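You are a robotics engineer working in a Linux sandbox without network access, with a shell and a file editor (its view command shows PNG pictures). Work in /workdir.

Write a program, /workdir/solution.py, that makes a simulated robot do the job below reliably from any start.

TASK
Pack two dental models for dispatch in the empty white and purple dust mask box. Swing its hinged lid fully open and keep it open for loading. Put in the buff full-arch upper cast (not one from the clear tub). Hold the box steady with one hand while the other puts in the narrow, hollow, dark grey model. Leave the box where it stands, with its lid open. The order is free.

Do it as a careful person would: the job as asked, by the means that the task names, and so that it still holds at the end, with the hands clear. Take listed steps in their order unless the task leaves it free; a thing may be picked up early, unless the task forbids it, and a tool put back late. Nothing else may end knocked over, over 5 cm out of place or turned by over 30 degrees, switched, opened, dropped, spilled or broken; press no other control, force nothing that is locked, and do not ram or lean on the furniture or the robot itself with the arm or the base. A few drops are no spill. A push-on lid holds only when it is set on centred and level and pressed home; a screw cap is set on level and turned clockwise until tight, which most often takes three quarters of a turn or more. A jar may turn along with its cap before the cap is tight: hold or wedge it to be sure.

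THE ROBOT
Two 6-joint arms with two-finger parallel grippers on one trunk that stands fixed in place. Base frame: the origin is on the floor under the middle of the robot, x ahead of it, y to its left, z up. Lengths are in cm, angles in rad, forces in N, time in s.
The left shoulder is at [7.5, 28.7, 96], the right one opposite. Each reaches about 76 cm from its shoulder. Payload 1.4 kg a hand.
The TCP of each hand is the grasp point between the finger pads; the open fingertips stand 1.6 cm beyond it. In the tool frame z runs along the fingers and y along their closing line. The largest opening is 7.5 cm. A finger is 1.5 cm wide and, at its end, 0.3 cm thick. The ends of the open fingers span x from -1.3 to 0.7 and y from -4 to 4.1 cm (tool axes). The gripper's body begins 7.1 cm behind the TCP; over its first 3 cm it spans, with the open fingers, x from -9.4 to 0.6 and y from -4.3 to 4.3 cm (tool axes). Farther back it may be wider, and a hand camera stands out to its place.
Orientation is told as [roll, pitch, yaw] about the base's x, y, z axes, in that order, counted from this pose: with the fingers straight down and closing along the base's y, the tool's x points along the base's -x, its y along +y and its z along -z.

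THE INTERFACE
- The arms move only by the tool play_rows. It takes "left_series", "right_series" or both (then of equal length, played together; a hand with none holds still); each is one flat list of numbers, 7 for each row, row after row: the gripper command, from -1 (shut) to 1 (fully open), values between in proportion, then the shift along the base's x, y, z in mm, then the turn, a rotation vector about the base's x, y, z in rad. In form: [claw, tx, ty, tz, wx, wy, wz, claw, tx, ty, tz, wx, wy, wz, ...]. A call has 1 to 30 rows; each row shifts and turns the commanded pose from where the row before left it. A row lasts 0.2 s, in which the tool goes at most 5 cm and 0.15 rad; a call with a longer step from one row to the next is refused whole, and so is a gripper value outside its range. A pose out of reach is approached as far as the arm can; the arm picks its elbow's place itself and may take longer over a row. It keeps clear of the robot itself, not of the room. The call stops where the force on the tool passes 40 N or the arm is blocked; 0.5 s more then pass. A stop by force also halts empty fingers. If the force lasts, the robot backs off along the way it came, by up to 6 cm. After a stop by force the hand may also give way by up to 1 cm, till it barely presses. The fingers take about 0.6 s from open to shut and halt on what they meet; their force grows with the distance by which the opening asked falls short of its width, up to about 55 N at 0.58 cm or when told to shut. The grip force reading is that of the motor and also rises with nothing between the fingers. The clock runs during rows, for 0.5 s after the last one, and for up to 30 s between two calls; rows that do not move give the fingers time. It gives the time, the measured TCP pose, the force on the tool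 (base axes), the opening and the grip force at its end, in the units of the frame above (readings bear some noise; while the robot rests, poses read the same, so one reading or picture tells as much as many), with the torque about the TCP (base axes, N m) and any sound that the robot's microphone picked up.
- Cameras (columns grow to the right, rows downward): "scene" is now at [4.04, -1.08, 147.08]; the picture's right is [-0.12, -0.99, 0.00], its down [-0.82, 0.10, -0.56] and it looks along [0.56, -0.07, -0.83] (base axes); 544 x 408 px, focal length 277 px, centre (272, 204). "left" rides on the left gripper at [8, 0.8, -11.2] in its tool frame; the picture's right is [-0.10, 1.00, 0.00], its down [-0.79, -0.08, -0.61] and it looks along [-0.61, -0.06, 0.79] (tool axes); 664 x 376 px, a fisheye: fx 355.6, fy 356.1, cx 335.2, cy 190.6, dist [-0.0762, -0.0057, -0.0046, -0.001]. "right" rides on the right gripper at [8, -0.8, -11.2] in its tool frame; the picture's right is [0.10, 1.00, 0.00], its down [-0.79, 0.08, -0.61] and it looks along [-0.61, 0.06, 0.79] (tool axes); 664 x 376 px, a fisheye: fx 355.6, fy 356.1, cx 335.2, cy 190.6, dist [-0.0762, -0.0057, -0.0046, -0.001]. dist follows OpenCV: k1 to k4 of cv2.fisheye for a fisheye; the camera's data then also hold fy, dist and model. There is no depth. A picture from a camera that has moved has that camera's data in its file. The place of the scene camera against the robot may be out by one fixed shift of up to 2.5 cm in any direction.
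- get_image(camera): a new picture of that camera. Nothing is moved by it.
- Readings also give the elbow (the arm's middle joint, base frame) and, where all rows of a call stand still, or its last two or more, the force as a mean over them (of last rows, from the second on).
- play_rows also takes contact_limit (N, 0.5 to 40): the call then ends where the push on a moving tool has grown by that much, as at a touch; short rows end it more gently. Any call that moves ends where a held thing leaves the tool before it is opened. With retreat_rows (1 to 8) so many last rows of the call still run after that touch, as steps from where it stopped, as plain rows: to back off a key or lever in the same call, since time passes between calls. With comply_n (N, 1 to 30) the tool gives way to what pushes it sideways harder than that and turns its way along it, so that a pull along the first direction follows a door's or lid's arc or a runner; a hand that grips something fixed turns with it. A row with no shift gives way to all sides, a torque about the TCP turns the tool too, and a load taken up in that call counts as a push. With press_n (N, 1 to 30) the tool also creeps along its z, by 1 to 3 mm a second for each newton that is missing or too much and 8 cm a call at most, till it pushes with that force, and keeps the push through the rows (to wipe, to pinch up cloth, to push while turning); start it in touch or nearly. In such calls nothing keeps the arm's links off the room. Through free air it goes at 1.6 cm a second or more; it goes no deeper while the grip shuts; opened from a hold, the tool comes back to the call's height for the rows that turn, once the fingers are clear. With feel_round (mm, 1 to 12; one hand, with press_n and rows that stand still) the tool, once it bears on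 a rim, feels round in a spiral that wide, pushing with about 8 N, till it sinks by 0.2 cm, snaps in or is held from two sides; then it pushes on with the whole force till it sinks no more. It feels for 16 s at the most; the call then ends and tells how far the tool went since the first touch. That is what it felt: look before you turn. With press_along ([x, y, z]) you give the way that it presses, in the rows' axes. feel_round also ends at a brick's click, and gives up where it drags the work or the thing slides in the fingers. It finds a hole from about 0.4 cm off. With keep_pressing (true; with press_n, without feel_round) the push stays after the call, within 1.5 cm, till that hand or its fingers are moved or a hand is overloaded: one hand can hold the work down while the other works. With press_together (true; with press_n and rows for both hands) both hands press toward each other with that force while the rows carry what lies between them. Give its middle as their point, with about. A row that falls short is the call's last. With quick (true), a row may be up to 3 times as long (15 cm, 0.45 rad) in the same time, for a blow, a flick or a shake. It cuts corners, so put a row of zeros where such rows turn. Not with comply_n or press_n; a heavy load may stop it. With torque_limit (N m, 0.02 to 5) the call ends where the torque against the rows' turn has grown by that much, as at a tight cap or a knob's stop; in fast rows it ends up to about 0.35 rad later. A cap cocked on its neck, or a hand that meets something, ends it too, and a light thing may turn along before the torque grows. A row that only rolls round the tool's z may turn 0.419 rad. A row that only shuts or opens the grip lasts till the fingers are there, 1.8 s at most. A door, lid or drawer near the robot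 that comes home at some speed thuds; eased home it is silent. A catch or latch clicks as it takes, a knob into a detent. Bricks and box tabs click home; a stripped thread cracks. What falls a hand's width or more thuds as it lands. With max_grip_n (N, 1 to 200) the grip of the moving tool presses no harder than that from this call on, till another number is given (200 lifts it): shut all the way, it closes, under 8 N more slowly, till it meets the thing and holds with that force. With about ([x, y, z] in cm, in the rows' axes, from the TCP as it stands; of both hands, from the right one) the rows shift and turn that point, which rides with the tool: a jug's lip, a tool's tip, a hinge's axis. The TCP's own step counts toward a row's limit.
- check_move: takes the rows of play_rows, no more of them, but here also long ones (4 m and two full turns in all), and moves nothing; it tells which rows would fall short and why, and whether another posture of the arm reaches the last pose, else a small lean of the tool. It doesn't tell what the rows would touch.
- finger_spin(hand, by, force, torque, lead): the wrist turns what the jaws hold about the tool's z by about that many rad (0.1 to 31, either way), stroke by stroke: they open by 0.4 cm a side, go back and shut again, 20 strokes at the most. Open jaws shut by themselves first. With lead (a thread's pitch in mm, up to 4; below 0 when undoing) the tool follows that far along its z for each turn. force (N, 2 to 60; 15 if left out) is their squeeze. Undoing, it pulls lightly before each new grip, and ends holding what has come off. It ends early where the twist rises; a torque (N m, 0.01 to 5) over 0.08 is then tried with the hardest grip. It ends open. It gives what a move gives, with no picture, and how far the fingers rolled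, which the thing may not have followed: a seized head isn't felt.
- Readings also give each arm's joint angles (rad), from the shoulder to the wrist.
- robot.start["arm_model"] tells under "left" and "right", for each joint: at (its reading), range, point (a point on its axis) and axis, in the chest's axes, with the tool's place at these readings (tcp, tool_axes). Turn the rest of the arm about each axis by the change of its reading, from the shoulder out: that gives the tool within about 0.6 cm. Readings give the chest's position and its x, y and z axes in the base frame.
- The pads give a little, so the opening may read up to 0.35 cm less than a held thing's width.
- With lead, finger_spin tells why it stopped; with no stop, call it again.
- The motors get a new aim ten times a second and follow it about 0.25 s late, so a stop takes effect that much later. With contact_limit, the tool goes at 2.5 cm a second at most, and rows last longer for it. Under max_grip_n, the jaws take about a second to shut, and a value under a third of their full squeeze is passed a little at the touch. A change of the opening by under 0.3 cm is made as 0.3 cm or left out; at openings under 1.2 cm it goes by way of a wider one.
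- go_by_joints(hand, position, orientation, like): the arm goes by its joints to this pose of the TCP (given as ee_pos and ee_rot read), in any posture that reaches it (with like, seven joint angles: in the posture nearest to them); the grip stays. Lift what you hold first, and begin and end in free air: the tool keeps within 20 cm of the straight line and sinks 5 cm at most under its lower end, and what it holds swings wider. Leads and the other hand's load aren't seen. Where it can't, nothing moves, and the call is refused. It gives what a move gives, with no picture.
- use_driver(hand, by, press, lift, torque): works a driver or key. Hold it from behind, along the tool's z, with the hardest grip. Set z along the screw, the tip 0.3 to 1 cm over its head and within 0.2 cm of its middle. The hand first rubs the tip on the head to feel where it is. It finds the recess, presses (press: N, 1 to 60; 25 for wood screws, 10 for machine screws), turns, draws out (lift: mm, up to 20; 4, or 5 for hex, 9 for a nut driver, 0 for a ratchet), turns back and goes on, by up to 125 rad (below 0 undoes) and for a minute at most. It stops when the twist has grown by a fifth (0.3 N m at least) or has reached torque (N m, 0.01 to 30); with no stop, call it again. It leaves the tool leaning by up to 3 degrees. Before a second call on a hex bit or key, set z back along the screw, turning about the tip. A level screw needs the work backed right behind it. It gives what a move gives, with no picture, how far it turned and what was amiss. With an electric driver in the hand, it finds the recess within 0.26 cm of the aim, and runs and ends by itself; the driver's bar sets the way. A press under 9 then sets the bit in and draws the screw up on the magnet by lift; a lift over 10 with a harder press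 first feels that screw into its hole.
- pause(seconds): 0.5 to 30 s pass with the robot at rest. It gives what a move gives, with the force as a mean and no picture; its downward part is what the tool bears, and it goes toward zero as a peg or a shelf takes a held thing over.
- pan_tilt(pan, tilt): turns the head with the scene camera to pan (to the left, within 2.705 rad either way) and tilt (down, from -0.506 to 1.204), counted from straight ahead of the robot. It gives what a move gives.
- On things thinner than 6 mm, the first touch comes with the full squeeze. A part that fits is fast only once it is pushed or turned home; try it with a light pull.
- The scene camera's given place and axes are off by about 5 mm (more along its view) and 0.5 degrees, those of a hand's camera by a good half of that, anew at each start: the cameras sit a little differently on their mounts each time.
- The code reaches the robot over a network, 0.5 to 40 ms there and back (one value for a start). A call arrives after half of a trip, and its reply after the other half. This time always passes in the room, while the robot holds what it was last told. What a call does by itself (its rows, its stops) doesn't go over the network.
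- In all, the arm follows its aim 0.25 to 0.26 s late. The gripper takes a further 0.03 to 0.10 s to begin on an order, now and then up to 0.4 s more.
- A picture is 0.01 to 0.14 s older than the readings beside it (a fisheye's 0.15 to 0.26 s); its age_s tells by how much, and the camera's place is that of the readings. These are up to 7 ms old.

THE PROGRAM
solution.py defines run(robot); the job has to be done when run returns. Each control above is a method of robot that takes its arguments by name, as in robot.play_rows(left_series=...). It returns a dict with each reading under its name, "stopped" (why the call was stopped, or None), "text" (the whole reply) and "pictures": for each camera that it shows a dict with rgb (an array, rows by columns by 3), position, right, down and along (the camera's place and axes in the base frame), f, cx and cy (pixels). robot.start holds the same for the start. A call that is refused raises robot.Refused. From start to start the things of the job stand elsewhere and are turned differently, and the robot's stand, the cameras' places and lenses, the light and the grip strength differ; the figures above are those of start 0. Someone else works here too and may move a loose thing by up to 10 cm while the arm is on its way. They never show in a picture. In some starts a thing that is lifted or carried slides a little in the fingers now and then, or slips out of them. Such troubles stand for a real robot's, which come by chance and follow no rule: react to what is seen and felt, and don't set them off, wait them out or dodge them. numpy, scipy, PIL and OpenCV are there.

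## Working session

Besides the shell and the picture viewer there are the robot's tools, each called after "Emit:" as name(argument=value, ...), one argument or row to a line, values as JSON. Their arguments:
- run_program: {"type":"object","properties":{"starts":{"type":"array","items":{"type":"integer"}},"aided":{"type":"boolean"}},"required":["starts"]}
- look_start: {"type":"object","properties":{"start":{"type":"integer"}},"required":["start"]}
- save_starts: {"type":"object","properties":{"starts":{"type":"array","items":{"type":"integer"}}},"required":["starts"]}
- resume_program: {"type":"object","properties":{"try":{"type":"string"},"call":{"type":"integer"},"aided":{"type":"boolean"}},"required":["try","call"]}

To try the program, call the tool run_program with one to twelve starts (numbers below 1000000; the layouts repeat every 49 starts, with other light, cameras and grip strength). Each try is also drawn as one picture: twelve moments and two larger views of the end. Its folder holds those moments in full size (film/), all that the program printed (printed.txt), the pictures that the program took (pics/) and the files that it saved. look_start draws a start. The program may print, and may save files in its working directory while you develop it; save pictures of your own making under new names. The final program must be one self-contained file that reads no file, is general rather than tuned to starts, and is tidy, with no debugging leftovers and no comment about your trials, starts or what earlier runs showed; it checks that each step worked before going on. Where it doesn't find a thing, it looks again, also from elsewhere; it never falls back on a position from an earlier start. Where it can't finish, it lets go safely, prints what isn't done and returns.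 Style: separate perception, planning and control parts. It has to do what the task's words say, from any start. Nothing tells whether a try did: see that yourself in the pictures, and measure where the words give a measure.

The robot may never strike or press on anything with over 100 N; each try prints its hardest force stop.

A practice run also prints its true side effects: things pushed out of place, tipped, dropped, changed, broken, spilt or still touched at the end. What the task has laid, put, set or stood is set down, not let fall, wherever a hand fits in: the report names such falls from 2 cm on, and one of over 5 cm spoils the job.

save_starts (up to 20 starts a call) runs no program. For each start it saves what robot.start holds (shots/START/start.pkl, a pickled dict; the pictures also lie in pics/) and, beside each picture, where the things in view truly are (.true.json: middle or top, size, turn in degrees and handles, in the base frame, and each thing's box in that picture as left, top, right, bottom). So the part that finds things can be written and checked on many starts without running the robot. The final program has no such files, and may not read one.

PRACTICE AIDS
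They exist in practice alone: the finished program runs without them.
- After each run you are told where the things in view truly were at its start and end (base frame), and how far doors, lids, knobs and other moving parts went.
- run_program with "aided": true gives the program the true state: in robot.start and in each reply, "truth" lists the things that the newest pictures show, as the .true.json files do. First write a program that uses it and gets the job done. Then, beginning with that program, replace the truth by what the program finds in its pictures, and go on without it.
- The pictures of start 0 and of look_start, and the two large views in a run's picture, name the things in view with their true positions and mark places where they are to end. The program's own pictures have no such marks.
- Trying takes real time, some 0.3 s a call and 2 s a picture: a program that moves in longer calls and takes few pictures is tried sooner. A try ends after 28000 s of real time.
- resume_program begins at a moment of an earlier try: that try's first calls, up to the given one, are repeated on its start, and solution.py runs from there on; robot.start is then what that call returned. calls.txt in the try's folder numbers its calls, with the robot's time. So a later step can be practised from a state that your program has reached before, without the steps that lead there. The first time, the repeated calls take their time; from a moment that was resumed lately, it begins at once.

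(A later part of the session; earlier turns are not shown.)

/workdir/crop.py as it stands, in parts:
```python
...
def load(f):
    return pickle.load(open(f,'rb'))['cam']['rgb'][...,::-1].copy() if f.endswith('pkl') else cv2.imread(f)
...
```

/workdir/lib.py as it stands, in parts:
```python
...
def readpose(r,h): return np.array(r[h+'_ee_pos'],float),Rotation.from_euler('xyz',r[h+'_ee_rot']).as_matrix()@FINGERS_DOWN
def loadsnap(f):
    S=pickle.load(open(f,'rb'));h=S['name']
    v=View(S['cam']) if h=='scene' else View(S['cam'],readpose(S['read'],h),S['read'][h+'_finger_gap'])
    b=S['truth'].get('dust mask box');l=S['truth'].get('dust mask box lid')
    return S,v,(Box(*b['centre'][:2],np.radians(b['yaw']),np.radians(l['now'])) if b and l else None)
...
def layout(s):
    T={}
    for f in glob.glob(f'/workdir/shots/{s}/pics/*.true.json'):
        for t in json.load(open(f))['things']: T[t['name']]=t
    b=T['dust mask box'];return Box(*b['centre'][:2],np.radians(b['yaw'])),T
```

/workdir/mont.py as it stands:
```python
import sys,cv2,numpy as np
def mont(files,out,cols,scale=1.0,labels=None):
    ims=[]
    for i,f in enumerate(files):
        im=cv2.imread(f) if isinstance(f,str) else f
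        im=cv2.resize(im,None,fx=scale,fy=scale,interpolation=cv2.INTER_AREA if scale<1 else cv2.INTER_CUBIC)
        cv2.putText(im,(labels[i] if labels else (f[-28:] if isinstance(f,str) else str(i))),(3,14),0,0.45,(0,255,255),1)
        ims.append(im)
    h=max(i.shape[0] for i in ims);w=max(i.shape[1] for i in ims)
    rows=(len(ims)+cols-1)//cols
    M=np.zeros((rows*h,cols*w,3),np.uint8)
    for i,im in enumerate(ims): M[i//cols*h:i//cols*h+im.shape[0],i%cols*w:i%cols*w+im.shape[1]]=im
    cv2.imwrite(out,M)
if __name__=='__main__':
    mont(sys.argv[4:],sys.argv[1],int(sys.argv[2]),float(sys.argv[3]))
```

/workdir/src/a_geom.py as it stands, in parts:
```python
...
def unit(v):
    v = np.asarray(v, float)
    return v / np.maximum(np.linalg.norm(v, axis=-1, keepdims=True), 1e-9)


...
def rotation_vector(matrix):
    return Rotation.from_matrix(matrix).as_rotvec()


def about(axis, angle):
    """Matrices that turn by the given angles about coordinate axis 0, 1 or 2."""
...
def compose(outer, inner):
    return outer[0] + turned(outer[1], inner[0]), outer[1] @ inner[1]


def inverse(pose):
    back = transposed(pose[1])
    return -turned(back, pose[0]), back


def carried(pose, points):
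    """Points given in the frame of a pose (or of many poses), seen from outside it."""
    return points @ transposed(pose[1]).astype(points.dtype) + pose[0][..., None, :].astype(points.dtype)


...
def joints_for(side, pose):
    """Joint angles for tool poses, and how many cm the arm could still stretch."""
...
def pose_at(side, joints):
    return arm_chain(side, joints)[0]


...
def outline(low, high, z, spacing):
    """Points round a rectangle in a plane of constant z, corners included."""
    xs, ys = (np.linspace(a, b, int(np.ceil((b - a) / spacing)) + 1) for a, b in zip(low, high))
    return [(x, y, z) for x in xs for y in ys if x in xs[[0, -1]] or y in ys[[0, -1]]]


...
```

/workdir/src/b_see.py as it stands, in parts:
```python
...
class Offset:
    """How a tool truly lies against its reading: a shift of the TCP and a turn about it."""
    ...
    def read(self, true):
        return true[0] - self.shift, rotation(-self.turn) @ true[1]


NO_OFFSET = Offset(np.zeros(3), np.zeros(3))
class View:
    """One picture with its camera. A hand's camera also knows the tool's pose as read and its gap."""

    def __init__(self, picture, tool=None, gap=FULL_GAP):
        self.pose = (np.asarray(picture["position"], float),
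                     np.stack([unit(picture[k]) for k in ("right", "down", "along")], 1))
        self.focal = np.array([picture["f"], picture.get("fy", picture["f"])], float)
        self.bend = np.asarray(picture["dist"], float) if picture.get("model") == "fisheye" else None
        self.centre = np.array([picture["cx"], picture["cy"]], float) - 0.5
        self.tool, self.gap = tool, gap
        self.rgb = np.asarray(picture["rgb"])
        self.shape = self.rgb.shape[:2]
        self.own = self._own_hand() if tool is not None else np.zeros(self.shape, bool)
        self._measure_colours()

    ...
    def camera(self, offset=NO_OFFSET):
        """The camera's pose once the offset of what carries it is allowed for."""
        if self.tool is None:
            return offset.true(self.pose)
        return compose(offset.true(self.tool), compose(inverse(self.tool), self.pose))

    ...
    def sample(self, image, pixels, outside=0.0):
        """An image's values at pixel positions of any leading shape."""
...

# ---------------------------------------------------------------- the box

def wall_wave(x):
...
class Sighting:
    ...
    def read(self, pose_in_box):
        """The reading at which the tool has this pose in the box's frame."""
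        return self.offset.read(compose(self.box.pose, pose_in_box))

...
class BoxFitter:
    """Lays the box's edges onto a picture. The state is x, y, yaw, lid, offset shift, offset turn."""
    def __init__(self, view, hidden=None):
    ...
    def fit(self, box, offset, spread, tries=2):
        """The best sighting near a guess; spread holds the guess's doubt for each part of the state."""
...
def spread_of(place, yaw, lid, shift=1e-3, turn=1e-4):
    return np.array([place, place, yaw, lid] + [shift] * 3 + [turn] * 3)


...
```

View /workdir/v/m.png

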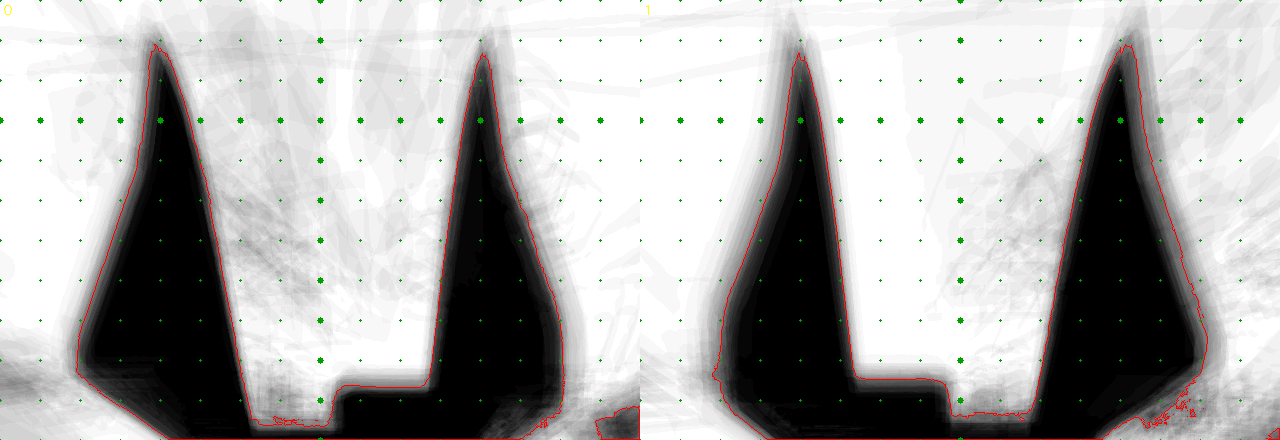

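```bash
cd /workdir; python3 - <<'E'
s=open('src/b_see.py').read()
s=s.replace('''    def __init__(self, picture, tool=None, gap=FULL_GAP):
        self.pose = (np.asarray(picture["position"], float),
                     np.stack([unit(picture[k]) for k in ("right", "down", "along")], 1))
''','''    def __init__(self, picture, tool=None, gap=FULL_GAP, mount=np.zeros(3)):
        self.pose = (np.asarray(picture["position"], float) + (0 if tool is None else tool[1] @ mount),
                     np.stack([unit(picture[k]) for k in ("right", "down", "along")], 1))
''')
s=s.replace('''# ---------------------------------------------------------------- the box
''','''# The outline of a finger as its own camera sees it: tool x, y beyond the pad, z.
FINGER_OUTLINE = np.array([[0.6, 1.9, -4.0], [0.55, 1.57, -3.0], [0.5, 1.2, -2.0], [0.45, 0.89, -1.0], [0.4, 0.72, 0.0],
                           [0.33, 0.58, 1.0], [0.3, 0.48, 1.5], [0.3, 0.3, 1.72], [0.2, 0.12, 1.7], [-0.5, 0.0, 1.55],
                           [-1.35, 0.0, 0.35], [-2.25, 0.0, -1.2]])


def mount_shift(views):
    """How far a hand's camera sits from its told place (tool axes), judged by the open fingers' outline."""
    knots = np.arange(len(FINGER_OUTLINE))
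    line = np.stack([np.interp(np.arange(0, knots[-1], 0.2), knots, column) for column in FINGER_OUTLINE.T], 1)
    rng = np.random.default_rng(0)
    shifts = rng.normal(size=(1500, 3)) * 0.3
    for reach in (5, 4, 3, 2.5, 2, 2, 2):
        score = -0.5 * (shifts ** 2).sum(1)
        for view in views:
            for sign in (-1, 1):
                points = (line + [0, view.gap / 2, 0]) * [1, sign, 1]
                pixels = view.pixels(carried(view.tool, points - shifts[:, None]))
                tangent = unit(np.gradient(pixels, axis=1))
                outward = reach * sign * np.stack([-tangent[..., 1], tangent[..., 0]], -1)
                outward *= np.sign(((pixels - pixels.mean(1, keepdims=True)) * outward).sum())
                contrast = view.sample(view.light, pixels + outward) - view.sample(view.light, pixels - outward)
                score += np.clip(contrast, -0.2, 1.2).sum(1)
        best = shifts[np.argsort(-score)[:30]]
        shifts = np.vstack([best, best.repeat(10, 0) + rng.normal(size=(300, 3)) * 0.015 * reach])
    return best[:10].mean(0)


# ---------------------------------------------------------------- the box
''')
open('src/b_see.py','w').write(s)
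s=open('lib.py').read()
s=s.replace("def loadsnap(f):","def loadsnap(f,mount=np.zeros(3)):").replace("S['read'][h+'_finger_gap'])","S['read'][h+'_finger_gap'],mount)")
open('lib.py','w').write(s)
E
cat > t_mount.py <<'E'
from lib import *
M={}
for h in SIDES:
    a=[]
    for s in range(40):
        d=pickle.load(open(f'shots/{s}/start.pkl','rb'));a.append(mount_shift([View(d['pictures'][h],readpose(d,h))]));M[s,h]=a[-1]
    print(h,np.mean(a,0),np.std(a,0),np.abs(a).max(0))
out=[]
for s in (28,5,14):
    for h in SIDES:
        fs=sorted(glob.glob(f'runs/011_start{s}/snap*{h}_box.pkl'));a=np.array([mount_shift([loadsnap(f)[1]]) for f in fs[:5]]);print(s,h,M[s,h],a.mean(0),a.std(0));M[s,h]=m=a.mean(0)
        for f in fs:
            S,v,b=loadsnap(f,m);r=BoxFitter(v).fit(b,NO_OFFSET,spread_of(.01,.001,.002,.9,.06))
            out.append((s,h,v.tool,r.offset.shift,r.offset.turn,r.share,r.doubt,f))
pickle.dump(out,open('fits.pkl','wb'));pickle.dump(M,open('mounts.pkl','wb'))
for s in (28,5,14):
    for h in SIDES:
        A=[];B=[]
        for o in out:
            if o[:2]!=(s,h):continue
            q=joints_for(h,o[2])[0];p0,R0=pose_at(h,q);J=[]
            for j in range(6):
                p,R=pose_at(h,q+1e-4*np.eye(6)[j]);J.append(np.r_[(p-p0)*1e4,rotation_vector(R@R0.T)*1e4*20])
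            A.append(np.hstack([np.array(J).T,np.eye(6)[:,:3]*20]));B.append(np.r_[o[3],o[4]*20])
        A=np.vstack(A);B=np.array(B);sc=np.array([1,1,1]+[57.3/20]*3)
        k=np.linalg.lstsq(A[:,:6],B.ravel(),rcond=None)[0];k2=np.linalg.solve(A.T@A+np.diag([0]*6+[100]*3),A.T@B.ravel())
        print(s,h,'mean',B.mean(0)*sc,'std',B.std(0)*sc,'| dq',np.degrees(k),'res',(B-(A[:,:6]@k).reshape(-1,6)).std(0)*sc)
E
python3 t_mount.py
```

```text
left [-0.02 -0.05 -0.  ] [0.26 0.17 0.27] [0.62 0.41 0.55]
right [-0.01 -0.02 -0.13] [0.33 0.19 0.28] [0.79 0.48 0.71]
28 left [-0.37 -0.32  0.41] [-0.33 -0.3   0.34] [0.02 0.02 0.03]
28 right [-0.46 -0.06  0.09] [-0.45 -0.05  0.09] [0.01 0.03 0.09]
5 left [-0.19 -0.01  0.03] [-0.09  0.03 -0.14] [0.01 0.01 0.05]
5 right [-0.49  0.14  0.47] [-0.44  0.16  0.48] [0.02 0.03 0.04]
14 left [-0.09 -0.07  0.25] [-0.11 -0.06  0.14] [0.02 0.02 0.04]
14 right [-0.2   0.14 -0.06] [-0.23  0.13 -0.04] [0.02 0.02 0.02]
28 left mean [-0.45 -0.05  0.27  0.66 -2.07  0.49] std [0.17 0.18 0.42 0.61 0.59 0.37] | dq [ 0.75 -2.34  3.77 -3.17  1.75  0.36] res [0.16 0.18 0.42 0.57 0.56 0.34]
28 right mean [-0.36  0.12  0.04  0.13 -1.43  0.13] std [0.12 0.19 0.21 0.58 0.75 0.48] | dq [ 0.43 -1.69  3.27 -2.76  0.51  0.01] res [0.18 0.22 0.23 0.52 0.76 0.46]
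5 left mean [-0.06 -0.18 -0.23 -0.71 -0.9   1.37] std [0.14 0.16 0.13 0.56 0.46 0.32] | dq [ 0.34 -0.7   2.13 -2.5   0.77  1.66] res [0.13 0.15 0.11 0.38 0.35 0.31]
5 right mean [ 0.14 -0.12 -0.82 -4.13  1.56  1.04] std [0.24 0.46 0.26 0.81 0.54 0.27] | dq [ 0.47  2.75 -4.01  4.29  2.21 -1.85] res [0.19 0.42 0.43 1.03 0.69 0.29]
14 left mean [-0.07 -0.02 -0.22  1.04  0.53  2.  ] std [0.25 0.31 0.15 0.59 1.15 0.38] | dq [ 0.64  0.3  -0.52  1.06  2.15  1.74] res [0.21 0.26 0.22 0.63 0.9  0.38]
14 right mean [ 0.02 -0.53 -0.78 -2.41  0.58  1.7 ] std [0.23 0.15 0.24 0.61 0.8  0.45] | dq [-0.27  1.1  -0.85  1.38  0.53 -2.72] res [0.16 0.21 0.22 0.5  0.6  0.46]
```

```bash
cd /workdir; cat > carve.py <<'E'
from lib import *
M=pickle.load(open('mounts.pkl','rb'));F=pickle.load(open('fits.pkl','rb'))
res={};ims=[];vs=[]
for h,name in(('left','hollow printed model'),('right','buff upper cast')):
    views=[]
    for s in (28,5,14):
        o=[x for x in F if x[:2]==(s,h)];off=Offset(np.mean([x[3] for x in o],0),np.mean([x[4] for x in o],0))
        T=layout(s)[1][name];pose=np.array([*T['centre'][:2],74]),about(2,np.radians(T['yaw']));size=np.array(T['size'])
        for f in sorted(glob.glob(f'runs/011_start{s}/snap*{h}_obj.pkl')):
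            S,v,b=loadsnap(f,M[s,h]);cam=compose(inverse(pose),v.camera(off))
            c=v.pixels(np.array([0,0,1.4]),cam)
            rr,cc=np.indices(v.shape);near=np.hypot(cc-c[0],rr-c[1])
            ring=(near>80)&(near<110)&~v.own
            if h=='right': m=v.blue-np.median(v.blue[ring])<-.13
            else: m=v.light-np.percentile(v.light[ring],50)<-.62
            m=ndimage.binary_opening(m&(near<110),iterations=2);lab,n=ndimage.label(m)
            if not n: continue
            k=1+np.argmax([((lab==i)&(near<45)).sum() for i in range(1,n+1)]);m=ndimage.binary_fill_holes(lab==k)
            if (m&v.own).any() or m[:2].any() or (m&(near>108)).any(): continue
            views.append([v,cam,m,np.zeros(2)])
    g=np.stack(np.meshgrid(*[np.arange(-a/2-.15,a/2+.16,.1) for a in size[:2]],np.arange(.05,size[2]+.1,.1),indexing='ij'),-1);P=g.reshape(-1,3)
    px=[v.pixels(P,cam) for v,cam,m,_ in views]
    for it in range(8):
        votes=np.mean([v.sample(m,p+d) for (v,cam,m,d),p in zip(views,px)],0);occ=votes>(.75 if it<3 else .86)
        for w,p in zip(views,px):
            im=np.zeros(w[0].shape,np.uint8);q=np.round(p[occ]+w[3]).astype(int);q=q[(q[:,1]>=0)&(q[:,1]<376)];im[q[:,1],q[:,0]]=1;im=cv2.morphologyEx(im,cv2.MORPH_CLOSE,np.ones((3,3)))
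            w[3]=w[3]+(np.array(ndimage.center_of_mass(w[2]))-ndimage.center_of_mass(im))[::-1]
    V=occ.reshape(g.shape[:3]);res[name]=(g,V);print(name,len(views),P[occ].min(0),P[occ].max(0),np.abs([w[3] for w in views]).mean())
    def grid(im,k=5):
        im=cv2.cvtColor(cv2.resize(im.astype(np.uint8),None,fx=k,fy=k,interpolation=cv2.INTER_NEAREST),cv2.COLOR_GRAY2BGR);return im
    top=(V*np.arange(1,V.shape[2]+1)).max(2)*8;bot=(V*np.arange(V.shape[2],0,-1)).max(2)*8
    for a in(top,bot):
        im=grid(a.T[::-1]);
        for x in range(-4,5):
            for y in range(-4,5): cv2.circle(im,(int((x-g[0,0,0,0]+.05)*50),int((g[0,-1,0,1]-y+.05)*50)),3 if x==y==0 else 1,(0,0,255),-1)
        ims.append(im)
    a=grid(V.any(1).T[::-1]*200);b=grid(V.any(0).T[::-1]*200);im=np.zeros((a.shape[0]*2+10,420,3),np.uint8);im[:a.shape[0],:a.shape[1]]=a;im[-b.shape[0]:,:b.shape[1]]=b;ims.append(im)
    v,cam,m,d=max(views,key=lambda w:unit(w[1][0])[2]);x,y=np.meshgrid(np.arange(-200,200)/50,np.arange(200,-200,-1)/50)
    im=np.clip(v.sample(v.rgb[...,::-1],v.pixels(np.stack([x,y,x*0+2.4],-1),cam)+d)*1.7,0,255).astype(np.uint8)
    for x in range(0,400,50):
        for y in range(0,400,50): cv2.circle(im,(x,y),3 if x==y==200 else 1,(0,0,255),-1)
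    ims.append(im);print(cam[0])
pickle.dump(res,open('hulls.pkl','wb'));mont(ims,'v/m.png',4)
E
python3 carve.py
```

```text
hollow printed model 30 [-1.55 -3.15  0.05] [1.85 3.85 2.95] 3.7956825056284966
[-2.68  1.41 22.72]
buff upper cast 30 [-2.6  -3.05  0.05] [3.3  2.55 2.85] 5.53943368481885
[-3.38  2.48 21.85]
```

View /workdir/v/m.png

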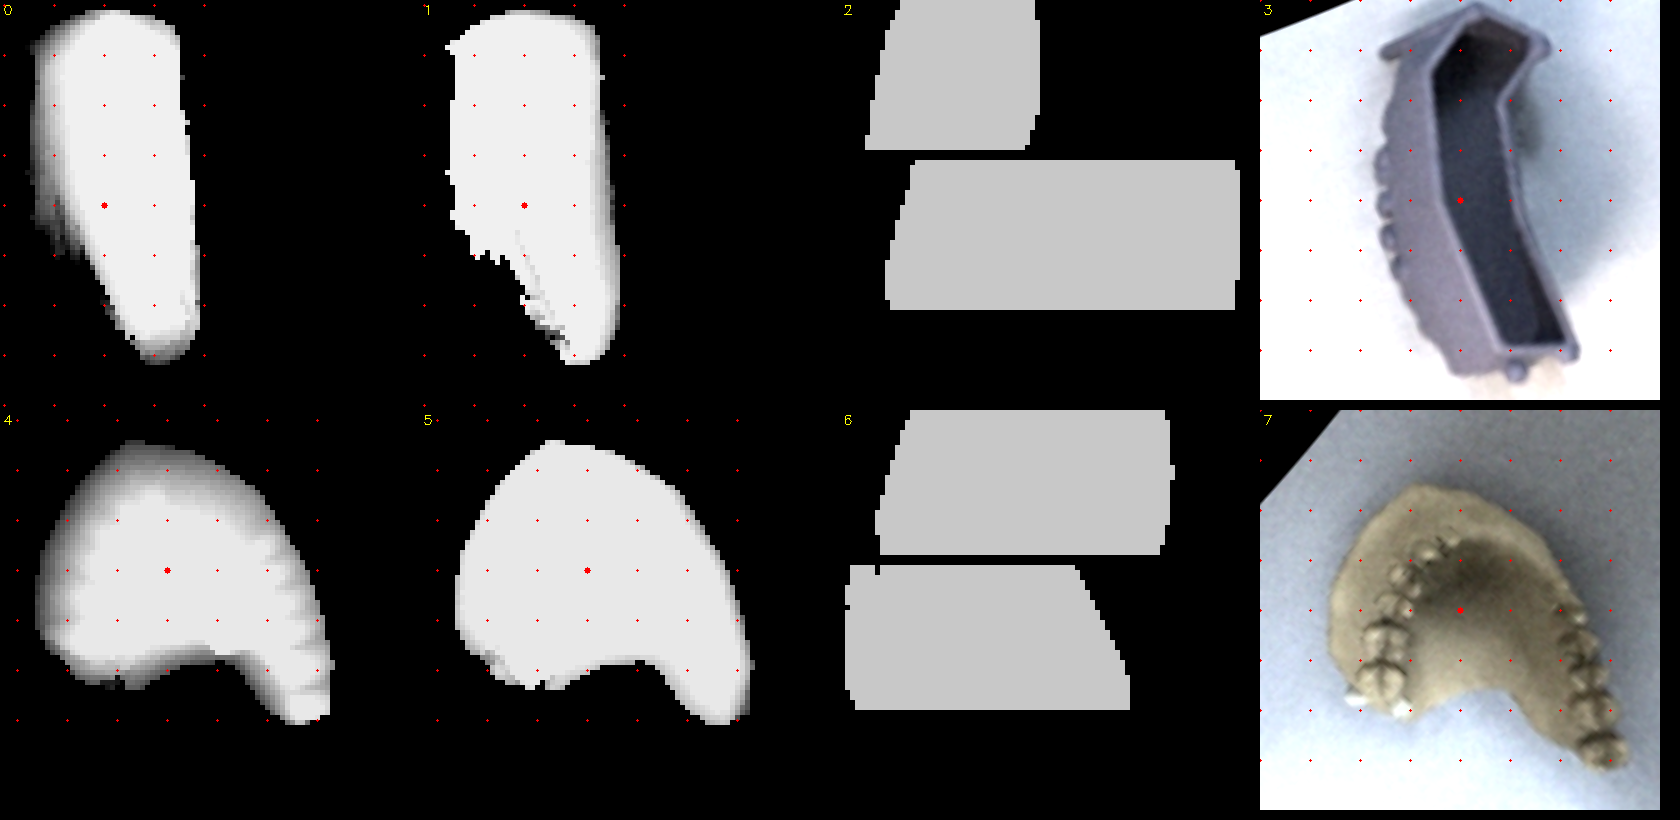

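```bash
cd /workdir; cat > loft.py <<'E'
from lib import *
which=sys.argv[1]
M=pickle.load(open('mounts.pkl','rb'));F=pickle.load(open('fits.pkl','rb'))
h,name={'m':('left','hollow printed model'),'c':('right','buff upper cast')}[which]
views=[]
for s in (28,5,14):
    o=[x for x in F if x[:2]==(s,h)];off=Offset(np.mean([x[3] for x in o],0),np.mean([x[4] for x in o],0))
    T=layout(s)[1][name];pose=np.array([*T['centre'][:2],74]),about(2,np.radians(T['yaw']))
    for f in sorted(glob.glob(f'runs/011_start{s}/snap*{h}_obj.pkl')):
        S,v,b=loadsnap(f,M[s,h]);cam=compose(inverse(pose),v.camera(off))
        c=np.round(v.pixels(np.array([0,0,1.4]),cam)).astype(int);org=c-100
        G=np.stack(np.meshgrid(np.arange(200),np.arange(200)),-1)+org
        L,B,own=v.sample(v.light,G),v.sample(v.blue,G),v.sample(v.own,G,1.)>.1
        near=np.hypot(*(G-c).transpose(2,0,1));ring=(near>75)&(near<100)&~own
        if which=='c': m=B-np.median(B[ring])<-.15
        else:
            bg=cv2.morphologyEx(L,cv2.MORPH_CLOSE,np.ones((75,75)));core=np.percentile(L[near<25],40);m=L<core+np.clip(.42*(bg-core),.2,.6)
        m=ndimage.binary_opening(m&(near<100),iterations=1);lab,n=ndimage.label(m)
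        k=1+np.argmax([((lab==i)&(near<45)).sum() for i in range(1,n+1)]);m=ndimage.binary_fill_holes(lab==k)
        views.append(dict(v=v,cam=cam,org=org,w=np.where(own,0,np.where(m,1.,-1.)).astype(np.float32),m=m,d=np.zeros(3),rgb=v.sample(v.rgb[...,::-1],G),s=s))
if which=='c':
    r0=np.array([(-.6,2.7),(.8,2.4),(1.8,1.6),(2.6,.2),(3.1,-1.4),(3.2,-2.6),(2.3,-2.8),(1.4,-1.9),(.4,-1.7),(-1,-2.3),(-2,-2.1),(-2.7,-1),(-2.5,.5),(-1.7,1.8)])
    r1=r0*.93;r2=np.array([(-.2,1.6),(.8,1.5),(1.6,.9),(2.4,0),(2.9,-1.4),(3.2,-2.8),(2.5,-3),(1.8,-1.2),(.4,-.2),(-1,-1.5),(-1.6,-1.8),(-1.9,-1),(-1.6,.3),(-1,1.2)])
    rings=np.array([r0,r1,r2]);zs=np.array([0,1.5,2.7])
else:
    r2=np.array([(.3,3.7),(1.5,3.1),(.9,1.9),(1.15,-.2),(2.1,-3),(.7,-3),(-.3,-.3),(-.6,2.4)])-[.2,0]
    r0=np.array([(-.2,3.3),(.6,3),(0,1.9),(0,-.2),(1,-3),(.2,-3),(-1,-.3),(-1.2,2.4)]);rings=np.array([r0,(r0+r2)/2+np.array([(0,.2),(.4,0),(.3,0),(.3,0),(.3,0),(-.3,0),(-.3,0),(-.3,0)]),r2]);zs=np.array([0,1.,2.85])
n=rings.shape[1];init=rings.copy()
def verts(r): return np.concatenate([r,np.broadcast_to(zs[:,None,None],(3,n,1))],-1)
def render(w,V):
    p=np.round((w['v'].pixels(V+w['d'],w['cam'])-w['org'])*8).astype(np.int32);im=np.zeros((200,200),np.uint8)
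    for k in range(2):
        q=np.stack([p[k],np.roll(p[k],-1,0),np.roll(p[k+1],-1,0),p[k+1]],1)
        for a in q: cv2.fillConvexPoly(im,a,1,8,3)
    for k in(0,2): cv2.fillPoly(im,[p[k]],1,8,3)
    return im
def sc(w,V): return (cv2.mean(w['w'],render(w,V))[0]*1 if 0 else float((w['w']*render(w,V)).sum()))/w['m'].sum()
def reg(r): d=r-init;return .004*(d**2).sum()+.01*((d-np.roll(d,1,1))**2).sum()+.01*(np.diff(d,axis=0)**2).sum()
for it,step in enumerate([.3,.2,.2,.15,.1,.1,.1,.07,.05,.05]):
    V=verts(rings)
    for w in views:
        f=lambda:sc(w,V)-.04*(w['d']**2).sum();b=f()
        for _ in range(3):
          for j in range(3):
            for sg in(1,-1):
                w['d'][j]+=sg*step*.7;c=f()
                if c>b: b=c
                else: w['d'][j]-=sg*step*.7
        w['sc']=b
    mean=np.mean([w['d'] for w in views],0);rings+=mean[:2];init+=mean[:2]
    for w in views: w['d'][:2]-=mean[:2]
    good=sorted(views,key=lambda w:-w['sc'])[:25]
    f=lambda:sum(sc(w,verts(rings)) for w in good)-reg(rings);b=f()
    for idx in np.ndindex(rings.shape):
        for sg in(1,-1):
            rings[idx]+=sg*step;c=f()
            if c>b: b=c;break
            rings[idx]-=sg*step
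print(which,b/25,mean,np.std([w['d'] for w in views],0),rings.reshape(-1,2).min(0),rings.reshape(-1,2).max(0));print(np.round(rings,2).tolist())
pickle.dump((rings,zs),open(f'loft_{which}.pkl','wb'))
ims=[]
for w in views[::3]:
    im=np.clip(w['rgb']*1.4,0,255).astype(np.uint8)
    for mm,col in((w['m'].astype(np.uint8),(0,0,255)),(render(w,verts(rings)),(0,255,0))): cv2.drawContours(im,cv2.findContours(mm,cv2.RETR_LIST,cv2.CHAIN_APPROX_NONE)[0],-1,col,1)
    ims.append(im[20:180,20:180])
im=np.full((160,160,3),255,np.uint8)
for r,c in zip(rings,((255,0,0),(0,160,0),(0,0,255))): cv2.polylines(im,[np.round(r*[18,-18]+80).astype(np.int32)],True,c)
mont(ims[:9]+[im],f'v/l{which}.png',10,1.1)
E
(OMP_NUM_THREADS=1 python3 loft.py m > v/lm.txt &  OMP_NUM_THREADS=1 python3 loft.py c > v/lc.txt; wait); cat v/lm.txt v/lc.txt; python3 mont.py v/m.png 1 1 v/lm.png v/lc.png
```

```text
m 0.7806226219729243 [-0.    0.   -0.18] [0.33 0.33 0.47] [-0.81 -3.19] [1.76 3.71]
[[[0.14, 3.06], [0.59, 2.96], [0.09, 1.81], [0.19, 0.06], [1.19, -2.94], [0.89, -2.59], [-0.36, -0.09], [-0.61, 2.36]], [[0.39, 3.56], [1.02, 3.26], [0.24, 1.86], [0.57, -0.27], [1.64, -3.19], [0.69, -2.79], [-0.46, -0.04], [-0.81, 2.56]], [[0.09, 3.71], [1.09, 3.23], [0.59, 2.31], [0.74, 0.26], [1.76, -2.74], [0.82, -2.77], [-0.41, 0.06], [-0.71, 2.71]]]
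c 0.9448442708182577 [ 0.   -0.   -0.14] [0.35 0.29 0.23] [-2.78 -3.  ] [3.1  2.87]
[[[-0.98, 2.87], [0.69, 2.37], [1.72, 1.57], [2.57, 0.07], [3.02, -1.78], [2.75, -3.0], [2.22, -2.83], [1.37, -1.63], [0.22, -1.73], [-1.03, -2.43], [-1.83, -2.13], [-2.78, -0.78], [-2.63, 0.57], [-2.03, 1.77]], [[-0.62, 2.18], [0.66, 2.1], [1.69, 1.55], [2.54, 0.2], [3.1, -1.42], [3.02, -2.85], [2.21, -2.89], [1.49, -1.7], [0.12, -1.37], [-1.11, -2.02], [-2.01, -1.92], [-2.59, -1.26], [-2.31, 0.23], [-1.61, 1.59]], [[-0.38, 1.54], [0.37, 1.17], [1.42, 0.67], [2.15, -0.03], [2.7, -1.61], [3.09, -2.88], [2.65, -2.96], [2.24, -1.08], [0.4, 0.02], [-1.23, -1.13], [-1.8, -1.53], [-1.96, -1.43], [-1.58, 0.07], [-0.98, 1.17]]]
```

View /workdir/v/m.png

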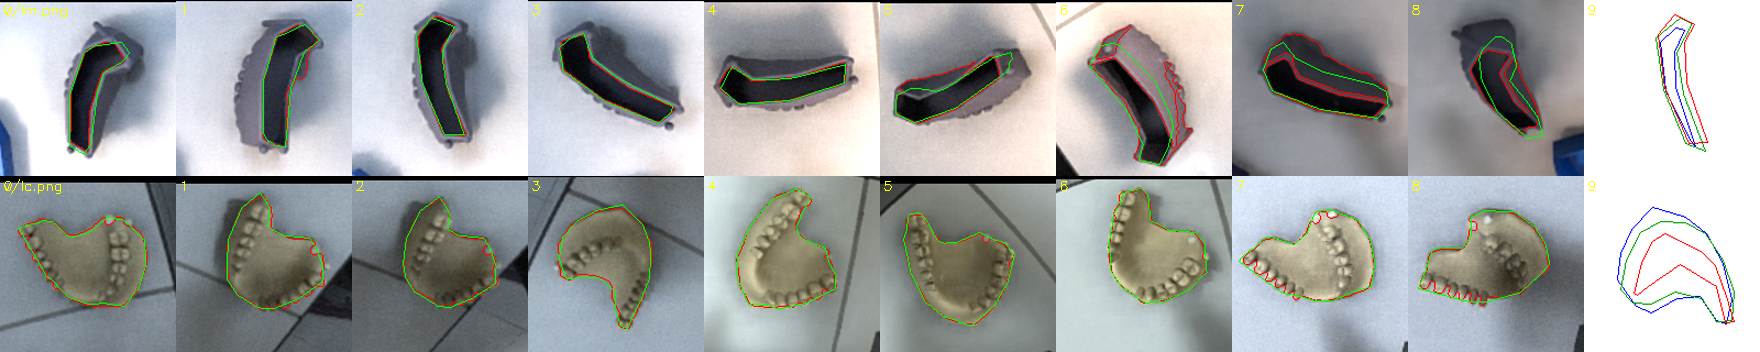

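```bash
cd /workdir; ls; cat src/a_geom.py
```

```text
carve.py
crop.py
dev
fits.pkl
fr.py
grid.py
hulls.pkl
kin0.py
lib.py
loft.py
loft_c.pkl
loft_m.pkl
mont.py
mounts.pkl
pics
pu.py
runs
shots
snapm.py
solution.py
src
start0
t_fing.py
t_fit.py
t_mount.py
tab.py
tex0.py
v
"""Pack two dental models into the dust mask box.

The lid lies flush on the box, so one hand backs the box while a finger of the other drags the
lid's edge up; a fingertip then swings the lid to its stop. The cast is set down inside, and the
dark model follows while the other hand pinches the box by its wall.

Parts: geometry, perception, planning, control, and the job that joins them.
Lengths are in cm and angles in rad. A pose is a pair (position, rotation matrix).
"""
from dataclasses import dataclass, replace
from functools import lru_cache

import cv2
import numpy as np
from scipy import ndimage
from scipy.spatial import ConvexHull
from scipy.spatial.transform import Rotation

# =====================================================================================
# Geometry: the arms, the hand and the things of the job
# =====================================================================================

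SIDES = ("left", "right")
OTHER = {"left": "right", "right": "left"}
JOINT_SIGN = {"left": -1.0, "right": 1.0}
SHOULDER = {"left": np.array([6.0, 30.0, 96.0]), "right": np.array([6.0, -30.0, 96.0])}
SHOULDER_OFFSET, UPPER_ARM, FOREARM, WRIST_LINK, FOREARM_BEND = 2.0, 26.4, 25.225, 7.4, 1.811
WRIST_IN_TOOL = np.array([-4.4, 0.0, -16.63])
JOINT_LOW = np.array([-2.583, -1.536, 0.035, -1.536, 0.035, -2.059])
JOINT_HIGH = np.array([3.019, 2.059, 3.054, 1.536, 3.107, 2.059])
FINGERS_DOWN = np.diag([-1.0, 1.0, -1.0])
FULL_GAP = 7.5
TIP = np.array([-0.4, 0.0, 1.65])
LENS = np.array([8.0, 0.0, -11.2])
LENS_AXIS = np.array([-0.61, 0.0, 0.79])
UP = np.array([0.0, 0.0, 1.0])

# Sections through one finger: tool z, least and greatest tool x, thickness.
FINGER = np.array([[1.65, -1.1, 0.3, 0.35], [0.0, -2.6, 0.4, 0.7], [-2.0, -4.4, 0.55, 1.15],
                   [-4.0, -6.7, 0.7, 2.0], [-5.5, -9.6, 0.8, 2.7], [-7.2, -9.8, 0.9, 2.8]])

BENCH_Z = 74.0
HALF_LENGTH, HALF_WIDTH, RIM, CARD = 9.25, 4.6, 6.8, 0.13
LID_DEPTH = 2 * HALF_WIDTH
LID_STOP = np.radians(110)


def unit(v):
    v = np.asarray(v, float)
    return v / np.maximum(np.linalg.norm(v, axis=-1, keepdims=True), 1e-9)


def rotation(vector):
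    """Matrices for rotation vectors of any leading shape."""
    vector = np.asarray(vector, float)
    return Rotation.from_rotvec(vector.reshape(-1, 3)).as_matrix().reshape(vector.shape + (3,))


def rotation_vector(matrix):
    return Rotation.from_matrix(matrix).as_rotvec()


def about(axis, angle):
    """Matrices that turn by the given angles about coordinate axis 0, 1 or 2."""
    angle = np.asarray(angle, float)
    matrix = np.zeros(angle.shape + (3, 3))
    i, j = (axis + 1) % 3, (axis + 2) % 3
    matrix[..., axis, axis] = 1
    matrix[..., i, i] = matrix[..., j, j] = np.cos(angle)
    matrix[..., j, i] = np.sin(angle)
    matrix[..., i, j] = -np.sin(angle)
    return matrix


def turned(matrix, vector):
    return (matrix @ np.asarray(vector, float)[..., None])[..., 0]


def transposed(matrix):
    return np.swapaxes(matrix, -1, -2)


def compose(outer, inner):
    return outer[0] + turned(outer[1], inner[0]), outer[1] @ inner[1]


def inverse(pose):
    back = transposed(pose[1])
    return -turned(back, pose[0]), back


def carried(pose, points):
    """Points given in the frame of a pose (or of many poses), seen from outside it."""
    return points @ transposed(pose[1]).astype(points.dtype) + pose[0][..., None, :].astype(points.dtype)


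def wrapped(angle):
    return (angle + np.pi) % (2 * np.pi) - np.pi


def tool_axes(heading, lean, sway, roll):
    """Tool axes that lean outward along a heading, sway to its side and roll about the fingers."""
    return about(2, heading) @ about(1, -np.asarray(lean)) @ about(0, sway) @ FINGERS_DOWN @ about(2, roll)


def joints_for(side, pose):
    """Joint angles for tool poses, and how many cm the arm could still stretch."""
    position, axes = pose
    sign = JOINT_SIGN[side]
    wrist = position + axes @ WRIST_IN_TOOL - SHOULDER[side]
    heading = np.arctan2(wrist[..., 1], wrist[..., 0])
    cos, sin = np.cos(heading)[..., None], np.sin(heading)[..., None]
    outward = axes[..., 0, :] * cos + axes[..., 1, :] * sin
    across = axes[..., 1, :] * cos - axes[..., 0, :] * sin
    pitch = np.arctan2(axes[..., 2, 2], outward[..., 2])
    out = np.hypot(wrist[..., 0], wrist[..., 1]) - SHOULDER_OFFSET - WRIST_LINK * np.cos(pitch)
    up = wrist[..., 2] - WRIST_LINK * np.sin(pitch)
    span, slope = np.hypot(out, up), np.arctan2(up, out)
    excess = UPPER_ARM ** 2 - FOREARM ** 2
    at_shoulder = np.arccos(np.clip((span ** 2 + excess) / (2 * UPPER_ARM * span), -1, 1))
    at_wrist = np.arccos(np.clip((span ** 2 - excess) / (2 * FOREARM * span), -1, 1))
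    lift = np.pi / 2 - slope - at_shoulder
    elbow = FOREARM_BEND - lift - slope + at_wrist
    joints = np.stack([sign * heading, lift, elbow, np.pi / 2 - lift - elbow - pitch,
                       np.pi / 2 - sign * np.arcsin(np.clip(across[..., 2], -1, 1)),
                       sign * np.arctan2(across[..., 0], across[..., 1])], -1)
    return joints, UPPER_ARM + FOREARM - span


def arm_chain(side, joints):
    """The tool pose at these joint angles, and the points and directions along the arm."""
    q = np.moveaxis(np.asarray(joints, float), -1, 0)
    sign = JOINT_SIGN[side]
    plane = about(2, sign * q[0])
    outward, across = plane[..., 0], plane[..., 1]

    def rising(angle):
        return outward * np.cos(angle)[..., None] + UP * np.sin(angle)[..., None]

    pitch = np.pi / 2 - q[1] - q[2] - q[3]
    elbow = SHOULDER[side] + SHOULDER_OFFSET * outward + UPPER_ARM * rising(np.pi / 2 - q[1])
    knuckle = elbow + FOREARM * rising(FOREARM_BEND - q[1] - q[2])
    wrist = knuckle + WRIST_LINK * rising(pitch)
    axes = tool_axes(sign * q[0], pitch + np.pi / 2, -sign * (q[4] - np.pi / 2), sign * q[5])
    links = dict(elbow=elbow, knuckle=knuckle, wrist=wrist, across=across, back=rising(pitch + np.pi / 2))
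    return (wrist - axes @ WRIST_IN_TOOL, axes), links


def pose_at(side, joints):
    return arm_chain(side, joints)[0]


ARM_RADII = np.array([4.0, 4.0, 4.2, 4.2, 4.0, 4.0, 3.8, 3.8])


def arm_balls(side, joints):
    """Centres of the balls (of ARM_RADII) that cover the wrist motors and the forearm."""
    link = arm_chain(side, joints)[1]
    wrist, knuckle, elbow = link["wrist"], link["knuckle"], link["elbow"]
    return np.stack([wrist + 4 * link["back"], wrist + 7.5 * link["back"],
                     knuckle + 3.5 * link["across"], knuckle - 3.5 * link["across"],
                     (wrist + knuckle) / 2 + 2 * link["back"]]
                    + [knuckle + share * (elbow - knuckle) for share in (0.25, 0.5, 0.75)], -2)


def finger_section(z):
    return [np.interp(-z, -FINGER[:, 0], FINGER[:, k]) for k in (1, 2, 3)]


def outline(low, high, z, spacing):
    """Points round a rectangle in a plane of constant z, corners included."""
    xs, ys = (np.linspace(a, b, int(np.ceil((b - a) / spacing)) + 1) for a, b in zip(low, high))
    return [(x, y, z) for x in xs for y in ys if x in xs[[0, -1]] or y in ys[[0, -1]]]


@lru_cache(maxsize=None)
def hand_balls(gap, spacing=0.8):
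    """Points on the hand's surface and balls round its bulky parts: centres (tool frame), radii."""
    points = []
    for z in np.linspace(FINGER[0, 0], FINGER[-1, 0], int(9 / spacing) + 1):
        low, high, thick = finger_section(z)
        step = spacing * (1.0 if z > -3 else 1.4)
        if gap < 0.5:
            points += outline((low, -thick - gap / 2), (high, thick + gap / 2), z, step)
        else:
            finger = outline((low, gap / 2), (high, gap / 2 + thick), z, step)
            points += finger + [(x, -y, z) for x, y, z in finger]
    for z in (-7.2, -9.4):
        points += outline((-9.5, -4.4), (0.7, 4.4), z, 1.6 * spacing)
    balls = [(*point, 0.0) for point in points]
    balls += [(x, 0, -8.6, 1.5) for x in (-7.5, -4.4, -1.3)] + [(-8, 0, -10.5, 2.2)]
    balls += [(-4.4, 0, z, 3.3) for z in (-11, -13.5, -16, -18.5)]
    balls += [(x, 0.6 * x / 8 * sign, -13, 0.6) for x in np.arange(-1, 7, 1.2) for sign in (-1, 1)]
    balls += [(8.3, y, -12.5, 1.9) for y in (-0.8, 0.8)]
    balls = np.array(balls, np.float32)
    return balls[:, :3], balls[:, 3]


@dataclass(frozen=True)
class Box:
    """The box on the bench. Its frame: x along it, y from the lid's free edge to the hinge, z up."""
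    x: float
    y: float
    yaw: float
    lid: float = 0.0

    @property
    def pose(self):
        return np.array([self.x, self.y, BENCH_Z]), about(2, self.yaw)

    @property
    def middle(self):
        return np.array([self.x, self.y, BENCH_Z + RIM / 2])


def lid_pose(angle):
    """The lid in the box's frame. Its own y runs from -LID_DEPTH to the hinge, its z out of its top."""
    angle = np.asarray(angle, float)
    return np.broadcast_to([0.0, HALF_WIDTH, RIM], angle.shape + (3,)), about(0, -angle)
```

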